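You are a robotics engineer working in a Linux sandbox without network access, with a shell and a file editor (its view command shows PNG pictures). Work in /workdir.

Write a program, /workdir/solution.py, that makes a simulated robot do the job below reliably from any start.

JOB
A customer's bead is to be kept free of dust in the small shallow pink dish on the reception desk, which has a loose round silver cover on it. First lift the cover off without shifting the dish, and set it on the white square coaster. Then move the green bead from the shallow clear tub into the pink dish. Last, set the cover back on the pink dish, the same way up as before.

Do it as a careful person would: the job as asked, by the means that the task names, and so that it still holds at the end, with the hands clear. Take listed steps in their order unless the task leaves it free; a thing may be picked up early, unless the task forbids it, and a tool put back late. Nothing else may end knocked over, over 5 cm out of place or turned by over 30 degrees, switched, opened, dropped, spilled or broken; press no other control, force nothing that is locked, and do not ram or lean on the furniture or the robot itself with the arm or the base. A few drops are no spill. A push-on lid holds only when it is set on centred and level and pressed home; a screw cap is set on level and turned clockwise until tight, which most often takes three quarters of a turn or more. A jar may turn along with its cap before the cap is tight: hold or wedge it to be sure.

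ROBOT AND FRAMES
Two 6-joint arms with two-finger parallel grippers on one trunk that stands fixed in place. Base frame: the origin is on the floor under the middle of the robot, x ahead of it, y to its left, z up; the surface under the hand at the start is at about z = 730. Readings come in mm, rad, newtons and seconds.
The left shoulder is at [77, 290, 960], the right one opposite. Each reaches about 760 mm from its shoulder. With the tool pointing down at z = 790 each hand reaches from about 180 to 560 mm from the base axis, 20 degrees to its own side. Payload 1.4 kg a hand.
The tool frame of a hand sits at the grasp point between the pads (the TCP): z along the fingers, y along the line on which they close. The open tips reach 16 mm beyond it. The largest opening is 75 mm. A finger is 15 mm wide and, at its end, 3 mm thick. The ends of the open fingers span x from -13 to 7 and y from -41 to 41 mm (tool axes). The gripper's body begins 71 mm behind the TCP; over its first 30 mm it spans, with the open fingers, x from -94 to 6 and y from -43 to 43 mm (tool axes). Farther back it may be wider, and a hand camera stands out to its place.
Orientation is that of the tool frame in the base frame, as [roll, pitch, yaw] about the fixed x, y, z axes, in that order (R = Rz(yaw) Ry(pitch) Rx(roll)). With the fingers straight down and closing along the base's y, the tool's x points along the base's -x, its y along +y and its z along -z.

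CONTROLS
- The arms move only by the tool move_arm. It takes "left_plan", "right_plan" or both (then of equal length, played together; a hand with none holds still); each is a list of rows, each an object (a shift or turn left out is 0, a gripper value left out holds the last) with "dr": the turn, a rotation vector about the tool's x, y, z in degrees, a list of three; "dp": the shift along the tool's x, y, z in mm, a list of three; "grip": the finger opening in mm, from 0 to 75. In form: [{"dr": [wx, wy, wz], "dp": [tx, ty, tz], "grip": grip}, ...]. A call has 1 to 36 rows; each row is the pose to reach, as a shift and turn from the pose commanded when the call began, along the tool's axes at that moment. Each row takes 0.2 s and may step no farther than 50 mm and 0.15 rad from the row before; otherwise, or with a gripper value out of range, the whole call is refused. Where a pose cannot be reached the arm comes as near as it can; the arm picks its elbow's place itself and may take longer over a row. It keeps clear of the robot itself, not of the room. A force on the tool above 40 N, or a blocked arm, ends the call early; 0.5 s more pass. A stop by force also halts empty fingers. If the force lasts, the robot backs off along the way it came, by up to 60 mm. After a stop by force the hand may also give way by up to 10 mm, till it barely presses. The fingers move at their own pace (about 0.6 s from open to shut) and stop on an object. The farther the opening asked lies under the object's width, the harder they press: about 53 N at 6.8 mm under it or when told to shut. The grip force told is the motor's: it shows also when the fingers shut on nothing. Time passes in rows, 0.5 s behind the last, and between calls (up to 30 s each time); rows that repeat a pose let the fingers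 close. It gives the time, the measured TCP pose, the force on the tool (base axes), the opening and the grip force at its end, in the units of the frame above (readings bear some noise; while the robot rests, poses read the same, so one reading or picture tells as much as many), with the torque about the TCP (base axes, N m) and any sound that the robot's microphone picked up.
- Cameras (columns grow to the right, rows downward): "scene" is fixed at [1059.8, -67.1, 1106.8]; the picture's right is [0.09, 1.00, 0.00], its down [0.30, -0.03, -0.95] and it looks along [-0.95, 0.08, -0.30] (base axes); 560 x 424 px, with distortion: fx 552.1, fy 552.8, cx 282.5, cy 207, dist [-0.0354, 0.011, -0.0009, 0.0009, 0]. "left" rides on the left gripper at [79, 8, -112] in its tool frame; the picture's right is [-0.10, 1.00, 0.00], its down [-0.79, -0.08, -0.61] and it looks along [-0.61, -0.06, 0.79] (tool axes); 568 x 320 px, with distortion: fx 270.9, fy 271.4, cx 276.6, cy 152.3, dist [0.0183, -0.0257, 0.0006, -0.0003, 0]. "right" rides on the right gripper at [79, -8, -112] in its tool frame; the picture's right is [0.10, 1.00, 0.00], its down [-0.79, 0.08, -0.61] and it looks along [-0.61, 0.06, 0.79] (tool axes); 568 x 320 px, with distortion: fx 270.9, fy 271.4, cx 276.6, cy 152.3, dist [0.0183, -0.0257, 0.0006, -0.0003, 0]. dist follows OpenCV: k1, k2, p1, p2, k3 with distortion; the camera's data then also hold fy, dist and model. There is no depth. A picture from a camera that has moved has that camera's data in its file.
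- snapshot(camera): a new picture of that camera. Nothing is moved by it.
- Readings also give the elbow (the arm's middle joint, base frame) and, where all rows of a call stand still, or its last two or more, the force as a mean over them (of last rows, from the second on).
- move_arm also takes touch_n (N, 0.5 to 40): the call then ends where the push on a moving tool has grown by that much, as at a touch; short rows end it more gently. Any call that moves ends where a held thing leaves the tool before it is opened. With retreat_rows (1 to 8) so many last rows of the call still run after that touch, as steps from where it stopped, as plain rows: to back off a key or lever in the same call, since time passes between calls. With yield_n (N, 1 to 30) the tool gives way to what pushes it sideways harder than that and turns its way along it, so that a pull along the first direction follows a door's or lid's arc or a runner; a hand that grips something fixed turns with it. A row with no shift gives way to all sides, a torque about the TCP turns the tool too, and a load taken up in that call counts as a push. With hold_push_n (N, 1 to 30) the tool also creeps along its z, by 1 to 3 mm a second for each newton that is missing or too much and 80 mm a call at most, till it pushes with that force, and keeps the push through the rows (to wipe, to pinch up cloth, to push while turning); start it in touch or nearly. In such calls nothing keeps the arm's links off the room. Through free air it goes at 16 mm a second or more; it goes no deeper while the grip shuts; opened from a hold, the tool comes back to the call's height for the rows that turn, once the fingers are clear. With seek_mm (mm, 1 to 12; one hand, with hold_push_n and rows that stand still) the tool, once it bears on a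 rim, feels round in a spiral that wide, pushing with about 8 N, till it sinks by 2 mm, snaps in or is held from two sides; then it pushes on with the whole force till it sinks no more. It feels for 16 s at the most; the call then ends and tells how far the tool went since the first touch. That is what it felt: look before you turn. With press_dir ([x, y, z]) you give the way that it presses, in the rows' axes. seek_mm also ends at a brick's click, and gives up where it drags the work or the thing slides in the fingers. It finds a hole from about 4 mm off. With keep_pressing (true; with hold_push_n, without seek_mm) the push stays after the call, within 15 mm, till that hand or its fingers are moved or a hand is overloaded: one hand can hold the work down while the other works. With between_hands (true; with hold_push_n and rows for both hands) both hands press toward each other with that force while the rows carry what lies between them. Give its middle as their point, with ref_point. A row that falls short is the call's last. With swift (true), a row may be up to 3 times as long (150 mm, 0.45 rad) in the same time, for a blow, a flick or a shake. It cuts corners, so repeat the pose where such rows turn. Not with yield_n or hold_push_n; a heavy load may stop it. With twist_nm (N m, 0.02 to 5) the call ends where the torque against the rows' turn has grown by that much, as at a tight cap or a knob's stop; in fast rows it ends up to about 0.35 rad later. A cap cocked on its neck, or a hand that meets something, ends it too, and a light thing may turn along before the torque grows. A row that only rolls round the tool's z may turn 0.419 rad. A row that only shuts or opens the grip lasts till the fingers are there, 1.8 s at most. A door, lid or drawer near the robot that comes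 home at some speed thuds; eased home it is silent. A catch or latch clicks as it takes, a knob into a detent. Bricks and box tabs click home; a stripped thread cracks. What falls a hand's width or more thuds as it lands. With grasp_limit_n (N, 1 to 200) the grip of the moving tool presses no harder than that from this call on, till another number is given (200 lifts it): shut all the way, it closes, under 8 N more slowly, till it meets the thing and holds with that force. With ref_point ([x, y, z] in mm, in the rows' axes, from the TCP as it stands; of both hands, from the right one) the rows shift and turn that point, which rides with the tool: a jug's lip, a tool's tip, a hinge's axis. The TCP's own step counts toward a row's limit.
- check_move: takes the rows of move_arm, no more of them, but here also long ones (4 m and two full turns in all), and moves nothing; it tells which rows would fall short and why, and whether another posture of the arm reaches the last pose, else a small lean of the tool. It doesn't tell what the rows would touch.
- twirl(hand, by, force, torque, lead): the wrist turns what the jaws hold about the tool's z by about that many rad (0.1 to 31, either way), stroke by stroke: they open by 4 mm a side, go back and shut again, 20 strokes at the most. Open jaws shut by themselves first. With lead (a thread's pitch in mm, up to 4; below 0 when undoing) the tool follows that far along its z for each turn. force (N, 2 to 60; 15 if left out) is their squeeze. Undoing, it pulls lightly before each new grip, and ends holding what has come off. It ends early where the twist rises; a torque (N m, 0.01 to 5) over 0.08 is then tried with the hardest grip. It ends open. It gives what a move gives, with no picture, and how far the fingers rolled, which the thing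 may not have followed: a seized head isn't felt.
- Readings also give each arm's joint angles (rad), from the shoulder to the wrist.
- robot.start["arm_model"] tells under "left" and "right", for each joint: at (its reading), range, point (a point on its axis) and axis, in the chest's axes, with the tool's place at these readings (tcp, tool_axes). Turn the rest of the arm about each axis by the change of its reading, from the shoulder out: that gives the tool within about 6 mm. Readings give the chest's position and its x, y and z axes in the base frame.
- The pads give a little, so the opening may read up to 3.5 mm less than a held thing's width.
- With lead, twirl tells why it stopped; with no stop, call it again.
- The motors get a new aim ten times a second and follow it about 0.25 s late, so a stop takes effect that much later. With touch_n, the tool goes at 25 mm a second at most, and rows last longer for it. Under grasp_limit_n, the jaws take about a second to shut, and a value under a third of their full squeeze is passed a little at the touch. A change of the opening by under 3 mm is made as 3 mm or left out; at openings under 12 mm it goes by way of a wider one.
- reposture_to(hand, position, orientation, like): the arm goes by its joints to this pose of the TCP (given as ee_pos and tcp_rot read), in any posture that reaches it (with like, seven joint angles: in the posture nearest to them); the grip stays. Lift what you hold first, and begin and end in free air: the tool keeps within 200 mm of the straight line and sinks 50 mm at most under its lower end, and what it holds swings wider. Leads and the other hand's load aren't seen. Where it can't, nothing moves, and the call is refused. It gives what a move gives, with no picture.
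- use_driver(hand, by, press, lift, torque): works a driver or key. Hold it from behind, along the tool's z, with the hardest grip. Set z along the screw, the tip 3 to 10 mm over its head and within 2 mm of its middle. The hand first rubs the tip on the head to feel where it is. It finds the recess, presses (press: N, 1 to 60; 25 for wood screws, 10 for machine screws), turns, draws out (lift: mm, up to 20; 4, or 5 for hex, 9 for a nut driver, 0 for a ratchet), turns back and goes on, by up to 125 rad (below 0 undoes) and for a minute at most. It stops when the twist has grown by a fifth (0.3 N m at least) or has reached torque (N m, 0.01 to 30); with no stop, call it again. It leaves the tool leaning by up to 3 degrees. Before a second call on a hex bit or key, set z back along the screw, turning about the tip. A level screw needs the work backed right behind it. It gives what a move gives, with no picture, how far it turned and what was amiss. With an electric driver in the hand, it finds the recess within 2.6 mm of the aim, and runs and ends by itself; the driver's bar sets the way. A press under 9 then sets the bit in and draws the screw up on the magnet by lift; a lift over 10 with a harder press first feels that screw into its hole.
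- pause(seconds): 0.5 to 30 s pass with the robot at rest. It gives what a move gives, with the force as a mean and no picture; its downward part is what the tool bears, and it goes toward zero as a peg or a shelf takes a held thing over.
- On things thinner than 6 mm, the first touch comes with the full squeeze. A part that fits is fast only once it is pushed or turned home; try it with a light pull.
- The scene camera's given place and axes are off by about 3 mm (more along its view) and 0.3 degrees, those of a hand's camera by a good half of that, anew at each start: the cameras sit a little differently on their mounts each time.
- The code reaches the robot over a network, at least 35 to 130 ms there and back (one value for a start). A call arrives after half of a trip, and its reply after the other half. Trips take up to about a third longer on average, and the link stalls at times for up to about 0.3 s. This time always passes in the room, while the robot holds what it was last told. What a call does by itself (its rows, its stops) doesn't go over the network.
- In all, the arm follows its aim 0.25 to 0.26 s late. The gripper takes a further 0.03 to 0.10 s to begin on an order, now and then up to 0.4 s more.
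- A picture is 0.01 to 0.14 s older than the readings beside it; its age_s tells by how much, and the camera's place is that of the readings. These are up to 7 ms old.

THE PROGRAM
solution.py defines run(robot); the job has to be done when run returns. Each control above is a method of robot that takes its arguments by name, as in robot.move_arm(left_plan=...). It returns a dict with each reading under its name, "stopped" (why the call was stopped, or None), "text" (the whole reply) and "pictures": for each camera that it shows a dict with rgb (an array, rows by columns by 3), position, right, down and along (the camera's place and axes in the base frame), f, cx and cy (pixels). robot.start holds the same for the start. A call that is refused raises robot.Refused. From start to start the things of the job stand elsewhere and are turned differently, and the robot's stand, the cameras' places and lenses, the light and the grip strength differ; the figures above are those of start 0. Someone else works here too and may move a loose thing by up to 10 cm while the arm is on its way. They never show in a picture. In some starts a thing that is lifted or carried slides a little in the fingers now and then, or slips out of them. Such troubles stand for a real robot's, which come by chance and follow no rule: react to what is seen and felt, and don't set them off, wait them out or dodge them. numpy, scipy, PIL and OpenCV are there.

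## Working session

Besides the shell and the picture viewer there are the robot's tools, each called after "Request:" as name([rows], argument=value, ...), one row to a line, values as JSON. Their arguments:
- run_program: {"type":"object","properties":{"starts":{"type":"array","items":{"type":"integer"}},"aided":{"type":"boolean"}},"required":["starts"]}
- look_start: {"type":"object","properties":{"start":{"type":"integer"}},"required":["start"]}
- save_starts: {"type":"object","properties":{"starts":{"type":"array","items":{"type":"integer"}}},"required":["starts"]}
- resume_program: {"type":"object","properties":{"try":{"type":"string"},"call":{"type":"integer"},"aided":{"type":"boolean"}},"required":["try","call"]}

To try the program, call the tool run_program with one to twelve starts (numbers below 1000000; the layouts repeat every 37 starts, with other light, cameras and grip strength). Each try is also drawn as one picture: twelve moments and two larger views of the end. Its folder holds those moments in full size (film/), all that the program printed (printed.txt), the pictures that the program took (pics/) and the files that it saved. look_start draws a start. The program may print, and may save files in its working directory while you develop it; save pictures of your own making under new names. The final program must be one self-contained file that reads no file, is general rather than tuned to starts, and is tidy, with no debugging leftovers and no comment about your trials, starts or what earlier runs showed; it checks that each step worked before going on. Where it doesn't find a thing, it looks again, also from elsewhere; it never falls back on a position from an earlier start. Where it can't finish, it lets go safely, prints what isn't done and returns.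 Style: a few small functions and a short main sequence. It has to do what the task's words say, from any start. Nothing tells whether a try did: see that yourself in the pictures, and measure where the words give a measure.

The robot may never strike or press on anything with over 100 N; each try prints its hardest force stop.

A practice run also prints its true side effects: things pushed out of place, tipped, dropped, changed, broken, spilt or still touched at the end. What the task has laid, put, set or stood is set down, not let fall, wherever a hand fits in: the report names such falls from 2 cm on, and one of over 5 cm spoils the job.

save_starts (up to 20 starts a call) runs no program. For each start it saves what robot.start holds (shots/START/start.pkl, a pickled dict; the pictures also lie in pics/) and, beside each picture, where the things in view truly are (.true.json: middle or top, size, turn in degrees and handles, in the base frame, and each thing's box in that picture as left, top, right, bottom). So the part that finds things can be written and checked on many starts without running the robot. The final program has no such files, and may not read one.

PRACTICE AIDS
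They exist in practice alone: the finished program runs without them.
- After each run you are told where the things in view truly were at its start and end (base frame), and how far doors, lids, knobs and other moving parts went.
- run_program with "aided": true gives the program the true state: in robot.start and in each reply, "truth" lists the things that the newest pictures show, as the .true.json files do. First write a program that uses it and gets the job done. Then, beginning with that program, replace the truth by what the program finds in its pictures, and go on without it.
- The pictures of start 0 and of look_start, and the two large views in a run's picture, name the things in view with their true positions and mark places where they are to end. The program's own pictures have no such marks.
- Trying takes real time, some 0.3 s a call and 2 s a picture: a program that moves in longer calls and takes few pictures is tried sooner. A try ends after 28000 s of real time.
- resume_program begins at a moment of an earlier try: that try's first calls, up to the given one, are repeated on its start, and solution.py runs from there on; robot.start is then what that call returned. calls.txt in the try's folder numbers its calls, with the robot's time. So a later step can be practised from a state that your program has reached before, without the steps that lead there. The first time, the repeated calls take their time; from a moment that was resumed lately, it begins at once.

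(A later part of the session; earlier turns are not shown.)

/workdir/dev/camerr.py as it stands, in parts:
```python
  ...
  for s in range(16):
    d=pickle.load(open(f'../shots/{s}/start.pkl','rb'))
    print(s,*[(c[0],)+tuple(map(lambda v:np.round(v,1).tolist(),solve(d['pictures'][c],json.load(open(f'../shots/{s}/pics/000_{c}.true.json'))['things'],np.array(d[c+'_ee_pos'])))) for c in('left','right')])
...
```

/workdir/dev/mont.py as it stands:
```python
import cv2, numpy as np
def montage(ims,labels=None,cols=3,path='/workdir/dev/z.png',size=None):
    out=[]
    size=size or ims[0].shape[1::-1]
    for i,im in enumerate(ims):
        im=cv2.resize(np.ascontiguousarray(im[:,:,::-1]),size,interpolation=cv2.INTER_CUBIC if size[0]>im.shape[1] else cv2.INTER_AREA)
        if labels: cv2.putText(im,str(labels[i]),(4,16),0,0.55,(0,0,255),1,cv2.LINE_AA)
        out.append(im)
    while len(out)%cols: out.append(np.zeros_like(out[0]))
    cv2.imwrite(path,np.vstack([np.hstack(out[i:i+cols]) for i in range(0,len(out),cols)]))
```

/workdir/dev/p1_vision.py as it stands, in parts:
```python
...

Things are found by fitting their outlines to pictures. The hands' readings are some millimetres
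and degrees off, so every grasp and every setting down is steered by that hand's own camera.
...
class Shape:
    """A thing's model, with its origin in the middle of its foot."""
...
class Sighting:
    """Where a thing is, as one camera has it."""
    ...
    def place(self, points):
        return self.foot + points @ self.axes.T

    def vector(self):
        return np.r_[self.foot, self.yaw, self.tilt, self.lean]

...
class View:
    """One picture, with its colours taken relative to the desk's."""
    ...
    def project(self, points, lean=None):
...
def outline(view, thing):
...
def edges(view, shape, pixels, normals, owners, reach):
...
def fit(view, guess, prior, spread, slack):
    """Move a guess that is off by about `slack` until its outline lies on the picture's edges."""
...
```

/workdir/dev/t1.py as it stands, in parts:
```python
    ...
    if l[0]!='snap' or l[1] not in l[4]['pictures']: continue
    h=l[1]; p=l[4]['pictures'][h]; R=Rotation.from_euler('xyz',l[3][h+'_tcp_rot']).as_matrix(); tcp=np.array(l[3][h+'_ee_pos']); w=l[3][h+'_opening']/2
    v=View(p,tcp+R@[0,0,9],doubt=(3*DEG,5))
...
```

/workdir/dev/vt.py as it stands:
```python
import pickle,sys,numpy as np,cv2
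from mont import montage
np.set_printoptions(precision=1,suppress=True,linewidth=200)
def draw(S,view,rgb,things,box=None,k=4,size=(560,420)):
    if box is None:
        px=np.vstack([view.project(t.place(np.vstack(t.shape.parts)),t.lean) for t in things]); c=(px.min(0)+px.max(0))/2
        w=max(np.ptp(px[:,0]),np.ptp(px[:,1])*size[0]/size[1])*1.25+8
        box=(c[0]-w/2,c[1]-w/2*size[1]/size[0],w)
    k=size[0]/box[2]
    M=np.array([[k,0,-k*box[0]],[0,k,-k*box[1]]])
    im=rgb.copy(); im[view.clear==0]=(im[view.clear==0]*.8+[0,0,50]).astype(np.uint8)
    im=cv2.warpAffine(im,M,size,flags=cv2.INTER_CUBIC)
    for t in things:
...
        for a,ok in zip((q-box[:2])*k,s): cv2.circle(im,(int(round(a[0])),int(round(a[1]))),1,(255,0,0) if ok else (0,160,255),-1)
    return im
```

View /workdir/dev/z.png

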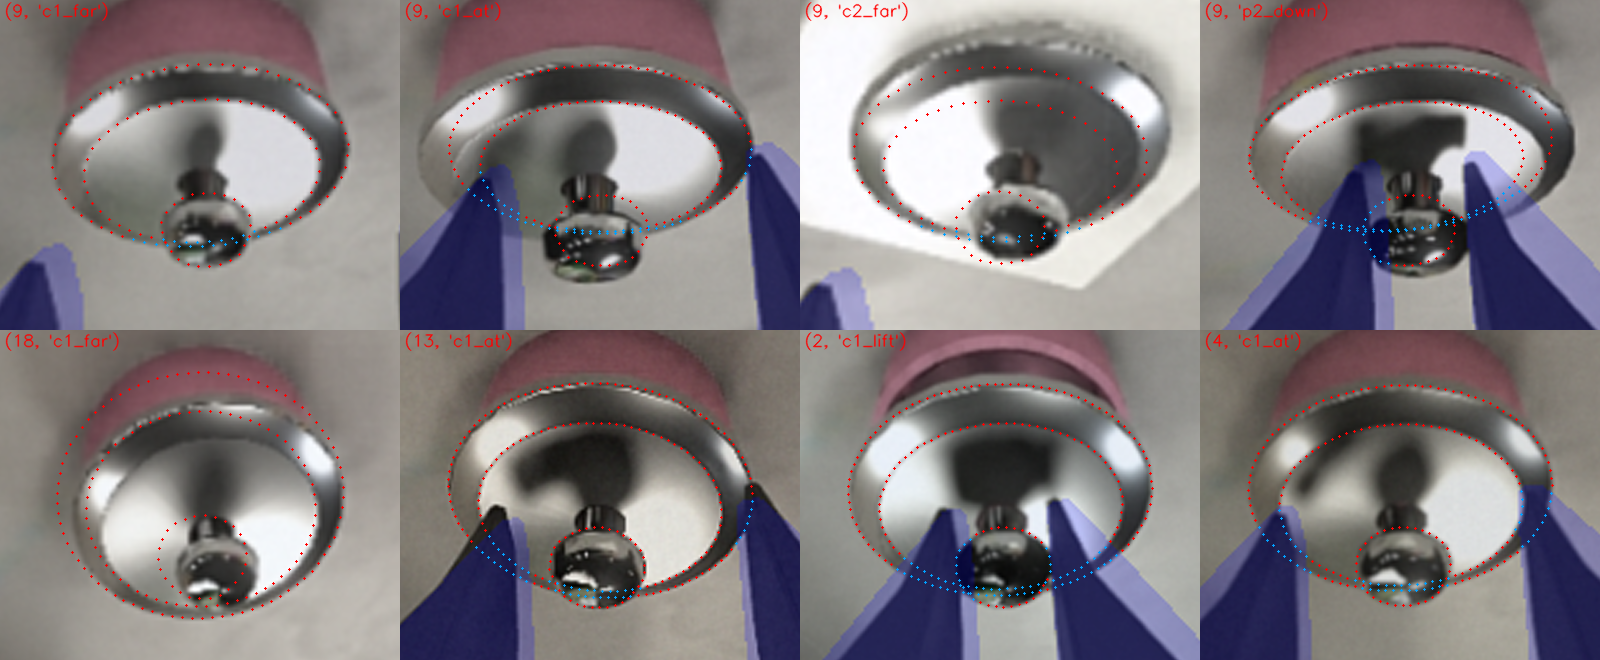

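```bash
cd /workdir/dev; cat > calf.py <<'EOF'
from vt import *
import p1_vision as S, glob
from p1_vision import *
from scipy.optimize import least_squares
def finger(x,w,s):
    return np.array([[x[0],w+x[7],x[1]],[x[0],w+x[2],x[1]],[x[3],w+x[7],x[1]],[x[3],w+x[2],x[1]],[x[0]+1,w+x[7],-4],[x[0]+1,w+x[4],-4],[x[5],w+x[7],-4],[x[5],w+x[6],-4]])*[1,s,1]
x0=np.array([2,16,3,-5,8,-18,8,0.])
P=[]
for s in range(40):
    d=pickle.load(open(f'../shots/{s}/start.pkl','rb'))
    for h in('left','right'): P.append((d['pictures'][h],np.array(d[h+'_ee_pos']),Rotation.from_euler('xyz',d[h+'_tcp_rot']).as_matrix(),d[h+'_opening']/2,h))
X=x0.copy()
for it in range(3):
    D=[]
    for p,tcp,R,w,h in P:
        v=View(p); sh=Shape('f','dark',.1,.5,[finger(X,w,s)@R.T for s in(-1,1)]); g=Sighting(sh,tcp)
        f=fit(v,g,g.vector(),np.r_[3,3,3,[1e-4]*5],5)
        pt,n,s,o=outline(v,f); q=v.project(f.place(pt)); e,st=edges(v,sh,q,n,o,3); ok=(st>2)&((pt@R)[:,2]>-3)
        D.append((v,f,tcp,R,w,(q+e[:,None]*n)[ok],n[ok],o[ok],h))
    def r1(x,y,i):
        v,f,tcp,R,w,e,n,o,h=D[i]; out=np.zeros(len(e))
        for k,s in enumerate((-1,1)):
            q=v.project(tcp+(finger(x,w,s)+y)@R.T).astype(np.float32); hull=cv2.convexHull(q)
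            q=v.project(tcp+(finger(x,w,s)+y)@R.T); idx=cv2.convexHull(q.astype(np.float32),returnPoints=False).ravel(); a=q[idx]; b=np.roll(a,-1,0); nn=(b-a)[:,::-1]*[1,-1]; nn/=np.linalg.norm(nn,axis=1)[:,None]
            out[o==k]=((e[o==k][:,None]-a)*nn).sum(2).max(1) if (o==k).any() else 0
        return np.r_[out,y/3]
    res=lambda x: np.concatenate([r1(x[:8],x[8+3*i:11+3*i],i) for i in range(len(D))]+[(x[:8]-x0)*[1,30,1,1,1,.3,.3,30]])
    Z=np.r_[X,np.concatenate([(d[1].foot-d[2])@d[3] for d in D])]
    n=[len(d[5])+3 for d in D]; o=np.r_[0,np.cumsum(n)]; sp=np.zeros((o[-1]+8,len(Z))); sp[:,:8]=1
    for i in range(len(D)): sp[o[i]:o[i+1],8+3*i:11+3*i]=1
    r=least_squares(res,Z,jac_sparsity=sp,loss='soft_l1',f_scale=.4,max_nfev=25); X=r.x[:8]; Y=r.x[8:].reshape(-1,3)
    print(np.round(X,2).tolist(),'mad',np.median(abs(r.fun)),'mean',Y[::2].mean(0),Y[1::2].mean(0),'sd',Y.std(0),'max',abs(Y).max(0),'match',np.percentile([d[1].match for d in D],[0,10,50])*100)
ims=[]
for i in (26,27,18,4):
    v,f=D[i][:2]; ims.append(draw(S,v,P[i][0]['rgb'],[f],box=(185,95,200),size=(800,300)))
montage(ims,cols=2)
EOF
time python3 calf.py
```

```text
[5.44, 16.0, 2.98, -5.28, 5.71, -23.14, 8.03, 0.14] mad 0.09554337710054628 mean [ 0.1 -0.3 -1.6] [-0.  -0.2 -0.9] sd [1.7 1.2 1.9] max [4.6 3.7 5.7] match [33.7 38.4 42.2]
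[5.48, 16.0, 2.96, -5.65, 5.7, -22.45, 8.02, 0.16] mad 0.101803851212664 mean [ 0.1 -0.3 -1.6] [-0.  -0.2 -0.9] sd [1.7 1.2 1.9] max [4.6 3.7 5.7] match [50.5 55.7 61. ]
[5.49, 16.0, 2.95, -5.63, 5.69, -22.53, 8.0, 0.16] mad 0.09922001105103306 mean [ 0.1 -0.3 -1.6] [-0.  -0.2 -0.9] sd [1.7 1.2 1.9] max [4.6 3.7 5.7] match [50.  56.3 61.2]
real	0m16.014s
user	0m15.733s
sys	0m0.388s
```

View /workdir/dev/z.png

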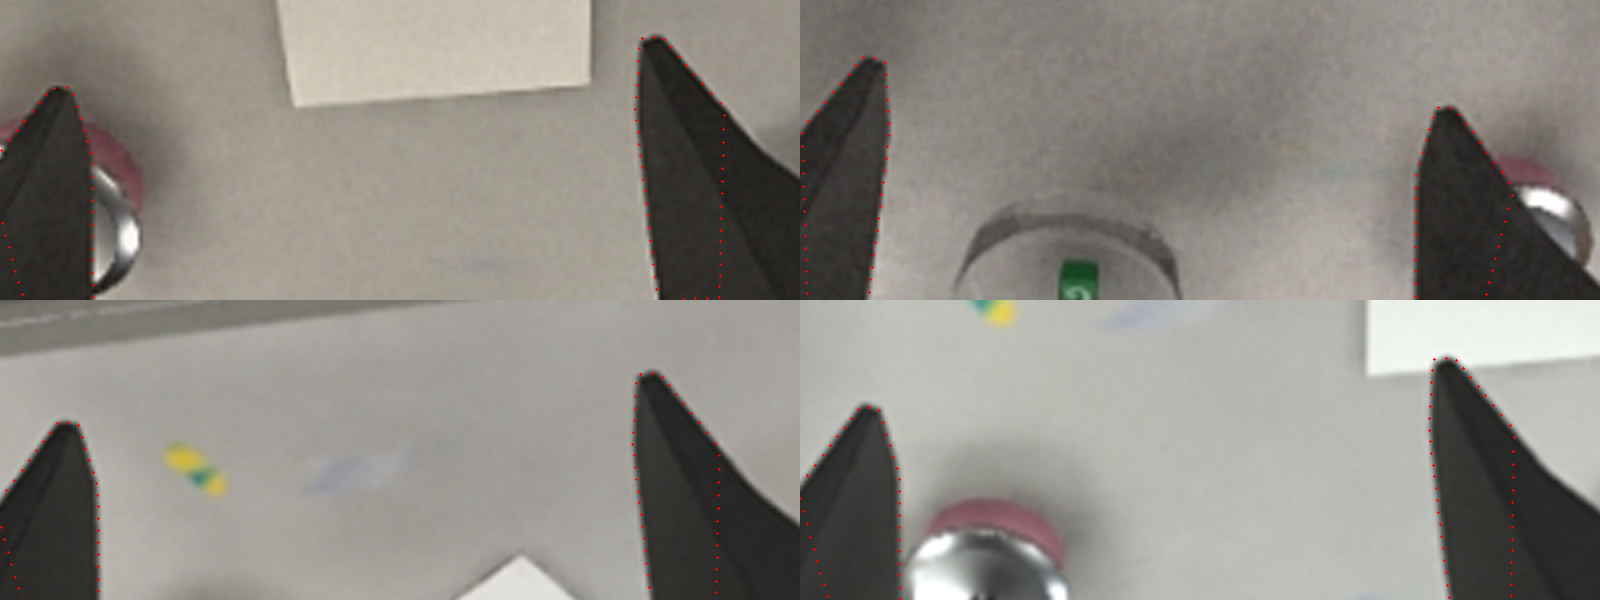

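```bash
cd /workdir; ls; ls dev runs; cat dev/p1_vision.py
```

```text
dev
pics
runs
shots
solution.py
start0
dev:
calf.py
calib.py
camerr.py
kin.py
mk.py
mont.py
p1_vision.py
p2_arm.py
scenes0.png
scenes1.png
t1.py
t2.py
t3.py
vt.py
x_data.py
x_motion.py
z.png

runs:
003_start0
004_start100
004_start101
004_start102
005_start100
006_start103
006_start12
006_start13
006_start18
006_start2
006_start27
006_start33
006_start38
006_start4
006_start9
"""Lift the cover onto the coaster, move the bead into the dish, and cover the dish again.

Things are found by fitting their outlines to pictures. The hands' readings are some millimetres
and degrees off, so every grasp and every setting down is steered by that hand's own camera.
Lengths are in mm, angles in rad.
"""
from dataclasses import dataclass, field, replace
from itertools import product

import cv2
import numpy as np
from scipy import ndimage
from scipy.spatial.transform import Rotation

DEG = np.pi / 180
UP = np.array([0.0, 0.0, 1.0])
DESK_Z = 730.0
DESK_AREA = np.array([[220.0, -370.0], [720.0, 370.0]])  # corners of the part that is searched
DISH_HEIGHT, DISH_FLOOR, COASTER_HEIGHT, TUB_HEIGHT, TUB_FLOOR = 22.0, 4.0, 4.0, 37.0, 4.0


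# ---------------------------------------------------------------- shapes

def turn(vector):
    return cv2.Rodrigues(np.asarray(vector, float))[0]


def flat(vector):
    return float(np.hypot(vector[0], vector[1]))


def rings(*profile, count=64):
    angle = np.arange(count) * 2 * np.pi / count
    return np.vstack([np.c_[r * np.cos(angle), r * np.sin(angle), np.full(count, z)] for r, z in profile])


def corners(half, heights):
    return np.array(list(product((-half, half), (-half, half), heights)), float)


def rounded_cube(side, radius):
    ball = rings(*[(radius * np.cos(a), radius * np.sin(a)) for a in np.linspace(-90, 90, 7) * DEG], count=12)
    return (corners(side / 2 - radius, (radius, side - radius))[:, None] + ball).reshape(-1, 3)


@dataclass(eq=False)
class Shape:
    """A thing's model, with its origin in the middle of its foot."""
    name: str
    tint: str  # the picture channel that is higher inside its outline than outside
    contrast: float  # the least step in that channel that counts as an edge
    match: float  # the least share of its outline that has to lie on edges
    parts: list  # convex point sets; earlier ones hide later ones
    grasp_height: float = 0.0
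    crease: int = -1  # the part, if any, whose outline may be a step either way


KNOB = rings((8.3, 18), (10, 20.4), (10, 23), (8.1, 26.7), (5, 27))
COVER = Shape("cover", "dark", 0.07, 0.55, [KNOB, rings((27.1, 8)), rings((34, 5))], 22.0, crease=1)
DISH = Shape("dish", "pink", 0.06, 0.8, [rings((29.8, 0), (31.9, 21), (31.9, DISH_HEIGHT))])
BEAD = Shape("bead", "green", 0.06, 0.7, [rounded_cube(15.6, 2.5)], 8.0)
COASTER = Shape("coaster", "light", 0.035, 0.7, [corners(50, (COASTER_HEIGHT,))])


@dataclass(eq=False)
class Sighting:
    """Where a thing is, as one camera has it."""
    shape: Shape
    foot: np.ndarray
    yaw: float = 0.0
    tilt: np.ndarray = field(default_factory=lambda: np.zeros(2))  # of the thing, about x and y
    lean: np.ndarray = field(default_factory=lambda: np.zeros(2))  # of the camera, against its reading
    match: float = 0.0  # share of the outline in view that lies on an edge
    shown: float = 0.0  # share of the outline that is in view
    score: float = 0.0

    @property
    def axes(self):
        return turn([*self.tilt, 0]) @ turn(self.yaw * UP)

    @property
    def handle(self):
        return self.foot + self.axes[:, 2] * self.shape.grasp_height

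    def place(self, points):
        return self.foot + points @ self.axes.T

    def vector(self):
        return np.r_[self.foot, self.yaw, self.tilt, self.lean]

    def at(self, vector):
        return replace(self, foot=vector[:3], yaw=vector[3], tilt=vector[4:6], lean=vector[6:])


# ---------------------------------------------------------------- seeing

class View:
    """One picture, with its colours taken relative to the desk's."""

    def __init__(self, picture, pivot=None, lean=(0, 0), desk_z=DESK_Z, doubt=(0.3 * DEG, 3.0)):
        self.eye = np.array(picture["position"], float)
        self.axes = np.array([picture["right"], picture["down"], picture["along"]], float)
        self.focal = np.array([picture["f"], picture.get("fy", picture["f"])])
        self.centre = np.array([picture["cx"], picture["cy"]])
        self.dist = np.array(picture.get("dist", np.zeros(5)), float)
        self.pivot = self.eye if pivot is None else pivot
        self.lean, self.desk_z = np.array(lean, float), desk_z
        self.lean_doubt, self.z_doubt = doubt
        rgb = np.asarray(picture["rgb"], np.float32)
        self.clear = np.ones(rgb.shape[:2], np.uint8)
        red, green, blue = np.moveaxis(rgb / self.desk_colour(rgb), 2, 0)
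        light = (red + green + blue) / 3
        self.tints = {"light": light, "dark": -light, "green": green - np.maximum(red, blue),
                      "pink": red - green - np.maximum(green - blue, 0)}

    def desk_colour(self, rgb):
        pixels = self.project(desk_grid(10, self.desk_z).reshape(-1, 3))
        column, row = np.round(pixels[self.sees(pixels)]).astype(int).T
        colours = rgb[row, column] if len(row) > 50 else rgb.reshape(-1, 3)
        order = np.argsort(colours.sum(1))
        return np.maximum(np.median(colours[order[len(order) // 2:]], axis=0), 1)

    def project(self, points, lean=None):
        lean = turn([*(self.lean if lean is None else lean), 0])
        local = ((points - self.pivot) @ lean.T + self.pivot - self.eye) @ self.axes.T
        xy = local[..., :2] / np.maximum(local[..., 2:], 1)
        r2 = np.minimum((xy ** 2).sum(-1, keepdims=True), 2)
        k1, k2, p1, p2, k3 = self.dist
        tangential = np.array([p2, p1])
        xy = xy * (1 + r2 * (k1 + r2 * (k2 + r2 * k3)) + 2 * (xy @ tangential)[..., None]) + r2 * tangential
        return np.clip(xy * self.focal + self.centre, -5000, 5000)

    def on_level(self, pixel, z):
        """The point at height z that shows at a pixel, leaving the slight distortion aside."""
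        back = turn([*-self.lean, 0])
        ray = back @ self.axes.T @ np.r_[(pixel - self.centre) / self.focal, 1]
        eye = self.pivot + back @ (self.eye - self.pivot)
        return eye + ray * (z - eye[2]) / min(ray[2], -1e-3)

    def sees(self, pixels):
        return ndimage.map_coordinates(self.clear, [pixels[..., 1], pixels[..., 0]], order=0) > 0

    def sample(self, tint, pixels):
        return ndimage.map_coordinates(self.tints[tint], [pixels[..., 1], pixels[..., 0]], order=1, mode="nearest")

    def hide(self, pixels):
        """Leave the hull of these pixels out of all later fits."""
        hull = cv2.convexHull(np.round(pixels).astype(np.int32))
        cv2.fillConvexPoly(self.clear, hull, 0)
        cv2.polylines(self.clear, [hull], True, 0, 3)


def desk_grid(step, z):
    x, y = np.meshgrid(*[np.arange(low, high, step) for low, high in DESK_AREA.T], indexing="ij")
    return np.stack([x, y, np.full_like(x, z)], -1)


def outline(view, thing):
    """Model points along the thing's outline, their normals in the picture, which are in view, and their parts."""
    points, normals, shown, owners, nearer = [], [], [], [], []
    for index, part in enumerate(thing.shape.parts):
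        pixels = view.project(thing.place(part), thing.lean)
        loop = cv2.convexHull(pixels.astype(np.float32), returnPoints=False).ravel()
        loop = np.r_[loop, loop[0]]
        sides = np.diff(pixels[loop], axis=0)
        lengths = np.linalg.norm(sides, axis=1) + 1e-9
        run = np.r_[0, np.cumsum(lengths)]
        count = int(np.clip(run[-1] / 3, 24, 140))
        stops = (np.arange(count) + 0.5) * run[-1] / count
        side = np.searchsorted(run, stops) - 1
        points.append(np.stack([np.interp(stops, run, axis) for axis in part[loop].T], 1))
        normals.append(sides[side, ::-1] * [1, -1] / lengths[side, None])
        spots = view.project(thing.place(points[-1]), thing.lean)
        free = [all(cv2.pointPolygonTest(hull, tuple(spot), True) < -2 for hull in nearer) for spot in spots]
        shown.append(view.sees(spots + 2 * normals[-1]) & view.sees(spots - 2 * normals[-1]) & free)
        owners.append(np.full(count, index))
        nearer.append(pixels[loop].astype(np.float32))
    return np.vstack(points), np.vstack(normals), np.concatenate(shown), np.concatenate(owners)


def edges(view, shape, pixels, normals, owners, reach):
    """How far along each normal the shape's tint falls off most, and by how many times its least contrast."""
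    steps = np.arange(-reach - 2, reach + 2.1, 0.5)
    lines = pixels[:, None] + steps[:, None] * normals[:, None]
    along = normals[:, None, ::-1] * [1, -1]
    values = np.mean([view.sample(shape.tint, lines + k * along) for k in (-1, 0, 1)], axis=0)
    fall = -6 * ndimage.gaussian_filter1d(values, 1.5, axis=1, order=1, mode="nearest") * view.sees(lines)
    fall[owners == shape.crease] = np.abs(fall[owners == shape.crease])
    peaks = (fall == ndimage.maximum_filter1d(fall, 3, axis=1)) & (np.abs(steps) <= reach)
    worth = peaks * np.clip(fall, 0, 4 * shape.contrast) * np.exp(-0.5 * (steps / reach) ** 2)
    best = np.clip(worth.argmax(1), 1, len(steps) - 2)
    before, top, after = (fall[np.arange(len(best)), best + k] for k in (-1, 0, 1))
    shift = steps[best] + np.clip(0.25 * (after - before) / np.maximum(2 * top - before - after, 1e-6), -0.3, 0.3)
    return shift, (worth.max(1) > 0) * np.maximum(top, 0) / shape.contrast


def fit(view, guess, prior, spread, slack):
    """Move a guess that is off by about `slack` until its outline lies on the picture's edges."""
    nudges = np.diag([0.05] * 3 + [5e-4] * 5)
    widest = slack * view.focal[0] / np.linalg.norm(guess.foot - view.eye)
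    thing = guess
    for share in (1, 0.7, 0.5, 0, 0, 0):
        reach = round(max(share * widest, 2))
        points, normals, shown, owners = outline(view, thing)
        if shown.sum() < 8:
            return replace(thing, match=0.0, shown=0.0, score=0.0)
        points, normals = points[shown], normals[shown]
        pixels = view.project(thing.place(points), thing.lean)
        shift, strength = edges(view, thing.shape, pixels, normals, owners[shown], reach)
        vector = thing.vector()
        moved = [thing.at(vector + nudge) for nudge in nudges]
        slopes = np.stack([((view.project(m.place(points), m.lean) - pixels) * normals).sum(1) for m in moved], 1)
        slopes /= nudges.diagonal()
        miss, noise = shift, 0.35 * reach
        for scale in (1.0, 0.5, 0.3, 0.3):
            weighted = slopes.T * (strength > 1) / (1 + (miss / (scale * reach)) ** 2) ** 2 / noise ** 2
            step = np.linalg.solve(weighted @ slopes + np.diag(spread ** -2.0),
                                   weighted @ shift + (prior - vector) / spread ** 2)
            miss = shift - slopes @ step
        thing = thing.at(vector + step)
    on_edge = (strength > 1) & (np.abs(miss) < 1)
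    strain = (((thing.vector() - prior) / spread) ** 2).sum()
    score = np.mean(on_edge * np.minimum(strength, 4) ** 0.25) * shown.mean() ** 0.3 - 0.008 * strain
    return replace(thing, match=on_edge.mean() * (strain < 25), shown=shown.mean(), score=score)


def scan(view, guess, radius, step):
    """Slide a guess's outline over its level; gives the places where it meets the most edges, with their worth."""
    shape = guess.shape
    points, normals, _, owners = outline(view, guess)
    chosen = np.linspace(0, len(points) - 1, min(len(points), 60)).astype(int)
    span = np.arange(-radius, radius + 0.1, step)
    shifts = np.stack(np.meshgrid(span, span, [0.0], indexing="ij"), -1)[:, :, 0]
    inside = np.all((guess.foot + shifts)[..., :2] >= DESK_AREA[0], -1) & np.all(
        (guess.foot + shifts)[..., :2] <= DESK_AREA[1], -1)
    pixels = view.project(guess.place(points[chosen]) + shifts[inside][:, None], guess.lean)
    blur = max(0.45 * step * view.focal[0] / np.linalg.norm(guess.foot - view.eye), 1.0)
    column, row = np.moveaxis(np.clip(np.round(pixels), 0, np.array(view.clear.shape[::-1]) - 1).astype(int), -1, 0)
    down, right = np.gradient(cv2.GaussianBlur(view.tints[shape.tint], (0, 0), blur))
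    fall = -2.5 * blur * (right[row, column] * normals[chosen, 0] + down[row, column] * normals[chosen, 1])
    fall = np.where(owners[chosen] == shape.crease, np.abs(fall), fall)
    free = cv2.erode(view.clear, np.ones((5, 5)), borderValue=0)[row, column]
    worth = np.zeros(inside.shape)
    worth[inside] = (np.clip(fall / shape.contrast, -1, 3) * free).sum(1) / np.sqrt(free.sum(1) + 10)
    peaks = (worth == ndimage.maximum_filter(worth, 3)) & (worth > 0)
    return [(worth[i, j], replace(guess, foot=guess.foot + shifts[i, j])) for i, j in np.argwhere(peaks)]


def locate(view, guesses, radius, z_doubt=None, tilt_doubt=0.01 * DEG, least=0.25):
    """The best sighting within `radius` of any of the guesses that shows at least `least` of its outline."""
    step = float(np.clip(radius / 12, 1.5, 5))
    spread = np.r_[50, 50, z_doubt or view.z_doubt, 1, [tilt_doubt] * 2, [view.lean_doubt] * 2]
    seeds = [seed for guess in guesses for seed in scan(view, replace(guess, lean=view.lean), radius, step)]
    seeds = [seed for _, seed in sorted(seeds, key=lambda pair: -pair[0])[:5 + min(len(guesses), 15)]]
    fits = [fit(view, seed, seed.vector(), spread, step + 1.5) for seed in seeds]
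    fits = [one for one in fits if one.match >= one.shape.match and one.shown >= least]
    return max(fits, key=lambda one: one.score, default=None)
```

```bash
cd /workdir/dev; cat p2_arm.py; echo ------------; cat x_data.py; echo -----------; cat mk.py; echo ----; cat vt.py; echo ----; cat mont.py
```

```text
# ---------------------------------------------------------------- moving

PINCH = np.array([-2.0, 0.0, 10.0])  # where things are held, in tool axes
SETTLE_ROWS = 2
JOINTS = [0, 1, 3, 4, 5, 6]
FRICTION = np.array([5, 13, 7, 7, 5, 7]) * 1e-3  # first guess of how far each joint trails its command


def between(start, end):
    """The shift and turn from one pose (point, axes) to another."""
    return np.r_[end[0] - start[0], Rotation.from_matrix(end[1] @ start[1].T).as_rotvec()]


def shifted(pose, change):
    return pose[0] + change[:3], turn(change[3:]) @ pose[1]


class Arm:
    """One arm, moved by the pose of its pinch point."""

    def __init__(self, robot, side):
        self.robot, self.side = robot, side
        self.model = robot.start["arm_model"][side]
        self.root = np.array(self.model["point"][0]) + robot.start["chest position"]
        self.lag = np.array([-FRICTION, FRICTION])  # of each joint, turning backward and forward
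        self.read(robot.start)
        self.aim = self.pose

    def read(self, reply):
        self.axes = Rotation.from_euler("xyz", reply[self.side + "_tcp_rot"]).as_matrix()
        self.pinch = reply[self.side + "_ee_pos"] + self.axes @ PINCH
        self.pose = self.pinch, self.axes
        self.angles = np.array(reply[self.side + "_joint angles"])[JOINTS]
        self.opening = reply[self.side + "_opening"]

    def jacobian(self, angles):
        axes, origin, hinges = np.eye(3), np.zeros(3), []
        for joint, angle in zip(JOINTS, angles):
            axis, point = np.array(self.model["axis"][joint]), np.array(self.model["point"][joint])
            hinges.append((axes @ axis, axes @ point + origin))
            swing = turn(axis * (angle - self.model["at"][joint]))
            axes, origin = axes @ swing, origin + axes @ (point - swing @ point)
        pinch = origin + axes @ (self.model["tcp"] + PINCH @ self.model["tool_axes"])
        return np.array([np.r_[np.cross(axis, pinch - point), axis] for axis, point in hinges]).T

    def trailing(self):
        return np.linalg.solve(self.jacobian(self.angles), between(self.pose, self.aim))

    def send(self, poses, grip=None, **options):
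        """Play commanded poses as the rows of one call; tells whether they ran to their end."""
        point, axes = self.aim
        rows = [{"dp": (axes.T @ (p - a @ PINCH - point) + PINCH).tolist(),
                 "dr": Rotation.from_matrix(axes.T @ a).as_rotvec(degrees=True).tolist(),
                 **({} if grip is None else {"grip": float(grip)})} for p, a in poses]
        reply = self.robot.move_arm(**{self.side + "_plan": rows}, **options)
        self.read(reply)
        self.aim = self.pose if reply["stopped"] else poses[-1]
        return not reply["stopped"]

    def glide(self, point, axes, pace=25.0):
        """Go straight to a pose, with each joint's command leading by as much as its friction takes."""
        change = between(self.pose, (point, axes))
        count = int(np.clip(np.ceil(max(np.linalg.norm(change[:3]) / pace, np.linalg.norm(change[3:]) / 0.07)), 1, 36 - SETTLE_ROWS))
        angles, lead, poses = self.angles, self.trailing(), []
        for row in range(count):
            jacobian = self.jacobian(angles)
            swing = np.linalg.solve(jacobian, change)
            lead = np.where(swing > 1.5e-3, np.maximum(lead, self.lag[1]),
                            np.where(swing < -1.5e-3, np.minimum(lead, self.lag[0]), lead))
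            poses.append(shifted(self.pose, change * (row + 1) / count + jacobian @ lead))
            angles = angles + np.clip(swing / count, -0.3, 0.3)
        before = self.angles
        ran = self.send(poses + poses[-1:] * SETTLE_ROWS)
        for joint in np.flatnonzero((self.angles - before) * np.sign(swing) > 5e-3):
            way = int(swing[joint] > 0)
            self.lag[way, joint] += 0.4 * (self.trailing()[joint] - self.lag[way, joint])
        return ran

    def nudge(self, point):
        jacobian = self.jacobian(self.angles)[:, 3:5]
        return self.glide(*shifted(self.pose, jacobian @ np.linalg.solve(jacobian[:2], (point - self.pinch)[:2])))


def tool_axes(heading, pitch):
    """Fingers down, closing across the heading, and pitched forward along it."""
    return turn(heading * UP) @ turn([0, -pitch, 0]) @ np.diag([-1.0, 1.0, -1.0])
------------

import pickle
np.set_printoptions(precision=1, suppress=True, linewidth=200)
LOG=[]; T={}
NAMES={'plug':'cover','resin mould':'dish','letter bead':'bead','blank coaster':'coaster','lidded tub':'tub'}
def note(r,tag,held=None):
    for t in r['truth']:
        if t['name'] in NAMES:
            n=NAMES[t['name']]; p=np.r_[t['centre'][:2],t['foot_top_z'][0],t['yaw'],t['tilt']]
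            if n in T and n!=held and np.linalg.norm((p-T[n])[:3])>4: print('MOVED',tag,n,T[n],p)
            T[n]=p
def snap(a,tag,cam=None,held=None):
    r=a.robot.snapshot(camera=cam or a.side); note(r,tag,held)
    LOG.append(dict(tag=tag,cam=cam or a.side,pic=r['pictures'][cam or a.side],pinch=a.pinch,axes=a.axes,opening=a.opening,truth=dict(T),held=held))
def settle(a,p,A,pace=4):
    a.glide(p,A,pace)
    for k in range(4):
        d=a.pinch-p
        if flat(d)<1 and abs(d[2])<1.5: break
        if flat(d)<3 and abs(d[2])<1.5: a.nudge(p)
        else: a.glide(p,A,1)
def head(a,p): v=p[:2]-a.root[:2]; return np.arctan2(v[1],v[0])
def pitch(a,*ps): return max(18,(max(flat(p[:2]-a.root[:2]) for p in ps)-460)/4)*DEG
def park(a):
    s=1 if a.side=='left' else -1
    p=np.array([330,s*190,920.]); a.glide(p,tool_axes(head(a,p),15*DEG)); a.send([a.aim]*2,75)
BACK=np.array([.26,0,-.97])
def pick(a,n,h,A,tag,hover,w):
    a.send([a.aim]*2,w)
    for k in range(3):
        p=T[n][:3]+h*UP
        a.glide(p+90*A@BACK,A); snap(a,tag+'_far')
        if flat(T[n][:3]-p)>4: continue
        settle(a,p+hover*UP,A,8); snap(a,tag+'_hover')
        if flat(T[n][:3]-p)>4: continue
        settle(a,p,A,3); snap(a,tag+'_at')
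        if flat(T[n][:3]-p)<4: break
        a.glide(p+hover*UP,A,4)
    a.send([a.aim]*6,0,grasp_limit_n=30); o=a.opening
    a.glide(np.r_[a.pinch[:2],DESK_Z+45+h],A,3); snap(a,tag+'_lift',held=n); print(tag,'open',o,a.opening,'true-pinch',T[n][:3]+h*UP-a.pinch,T[n][4])
def put(a,n,h,dst,z,th,tag):
    for k in range(3):
        q=T[dst][:3].copy(); A=tool_axes(head(a,q),th); u=turn(head(a,q)*UP)[:,0]
        settle(a,q+(45+h)*UP-25*u,A,12); snap(a,tag+'_far',held=n)
        if flat(T[dst][:3]-q)>4: continue
        settle(a,q+(max(z,22*(dst=='dish'))+8+h)*UP,A,4); snap(a,tag+'_hover',held=n)
        if flat(T[dst][:3]-q)<4: break
    print(tag,a.opening,'true-pinch',T[n][:3]+h*UP-a.pinch,T[n][4])
    if np.linalg.norm(T[n][:3]+h*UP-a.pinch)>20: snap(a,'lost','scene'); park(a); snap(a,'lost'); raise RuntimeError('lost')
    settle(a,a.pinch+q+(z+3)*UP-T[n][:3],A,2); a.glide(a.pinch-5*UP,A,1); snap(a,tag+'_down',held=n)
    a.send([a.aim]*4,a.opening+10); a.glide(a.pinch+25*UP,A,3); a.send([a.aim]*2,50)
    a.glide(q+(z+h)*UP+70*A@BACK-15*u,A,10); snap(a,tag+'_after')
def run(robot):
    note(robot.start,'start')
    try:
        L=Arm(robot,'left'); R=Arm(robot,'right')
        park(R); park(L); snap(L,'park'); snap(R,'park'); snap(L,'park','scene')
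        th=pitch(L,T['dish'],T['coaster'])
        pick(L,'cover',22.5,tool_axes(head(L,T['cover']),th),'c1',22,50); put(L,'cover',22.5,'coaster',4,th,'p1'); park(L)
        tb=pitch(R,T['dish'],T['bead']); A=tool_axes(head(R,T['dish']),tb)
        R.glide(T['dish'][:3]+22*UP+70*A@BACK,A); snap(R,'rdish')
        pick(R,'bead',9,tool_axes(((T['bead'][3]+45)%90-45)*DEG,tb),'b',42,42); put(R,'bead',9,'dish',4,tb,'pb'); park(R)
        snap(L,'mid'); snap(R,'mid'); snap(L,'mid','scene')
        pick(L,'cover',22.5,tool_axes(head(L,T['cover']),th),'c2',22,50); put(L,'cover',22.5,'dish',22,th,'p2'); park(L)
    except RuntimeError as e: print(e)
    finally: pickle.dump(LOG,open('log.pkl','wb'))
-----------
from p1_vision import *
def mkview(l):
    v=View(l['pic'],l['pinch'],doubt=(3*DEG,5)); w=l['opening']/2; R=l['axes']; tcp=l['pinch']-R@[-2,0,10]
    for s in(-1,1):
        F=np.array([[2,w,16],[2,w+3,16],[-6,w,16],[4,w+17,-25],[-45,w+36,-45],[6,w+32,-71],[6,w-1,-71],[-90,w-1,-71]])*[1,s,1]
        v.hide(v.project(tcp+F@R.T,(0,0)))
    return v
----
import pickle,sys,numpy as np,cv2
from mont import montage
np.set_printoptions(precision=1,suppress=True,linewidth=200)
def draw(S,view,rgb,things,box=None,k=4,size=(560,420)):
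    if box is None:
        px=np.vstack([view.project(t.place(np.vstack(t.shape.parts)),t.lean) for t in things]); c=(px.min(0)+px.max(0))/2
        w=max(np.ptp(px[:,0]),np.ptp(px[:,1])*size[0]/size[1])*1.25+8
        box=(c[0]-w/2,c[1]-w/2*size[1]/size[0],w)
    k=size[0]/box[2]
    M=np.array([[k,0,-k*box[0]],[0,k,-k*box[1]]])
    im=rgb.copy(); im[view.clear==0]=(im[view.clear==0]*.8+[0,0,50]).astype(np.uint8)
    im=cv2.warpAffine(im,M,size,flags=cv2.INTER_CUBIC)
    for t in things:
        p,n,s,_=S.outline(view,t); q=view.project(t.place(p),t.lean)
        for a,ok in zip((q-box[:2])*k,s): cv2.circle(im,(int(round(a[0])),int(round(a[1]))),1,(255,0,0) if ok else (0,160,255),-1)
    return im
----
import cv2, numpy as np
def montage(ims,labels=None,cols=3,path='/workdir/dev/z.png',size=None):
    out=[]
    size=size or ims[0].shape[1::-1]
    for i,im in enumerate(ims):
        im=cv2.resize(np.ascontiguousarray(im[:,:,::-1]),size,interpolation=cv2.INTER_CUBIC if size[0]>im.shape[1] else cv2.INTER_AREA)
        if labels: cv2.putText(im,str(labels[i]),(4,16),0,0.55,(0,0,255),1,cv2.LINE_AA)
        out.append(im)
    while len(out)%cols: out.append(np.zeros_like(out[0]))
    cv2.imwrite(path,np.vstack([np.hstack(out[i:i+cols]) for i in range(0,len(out),cols)]))
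```

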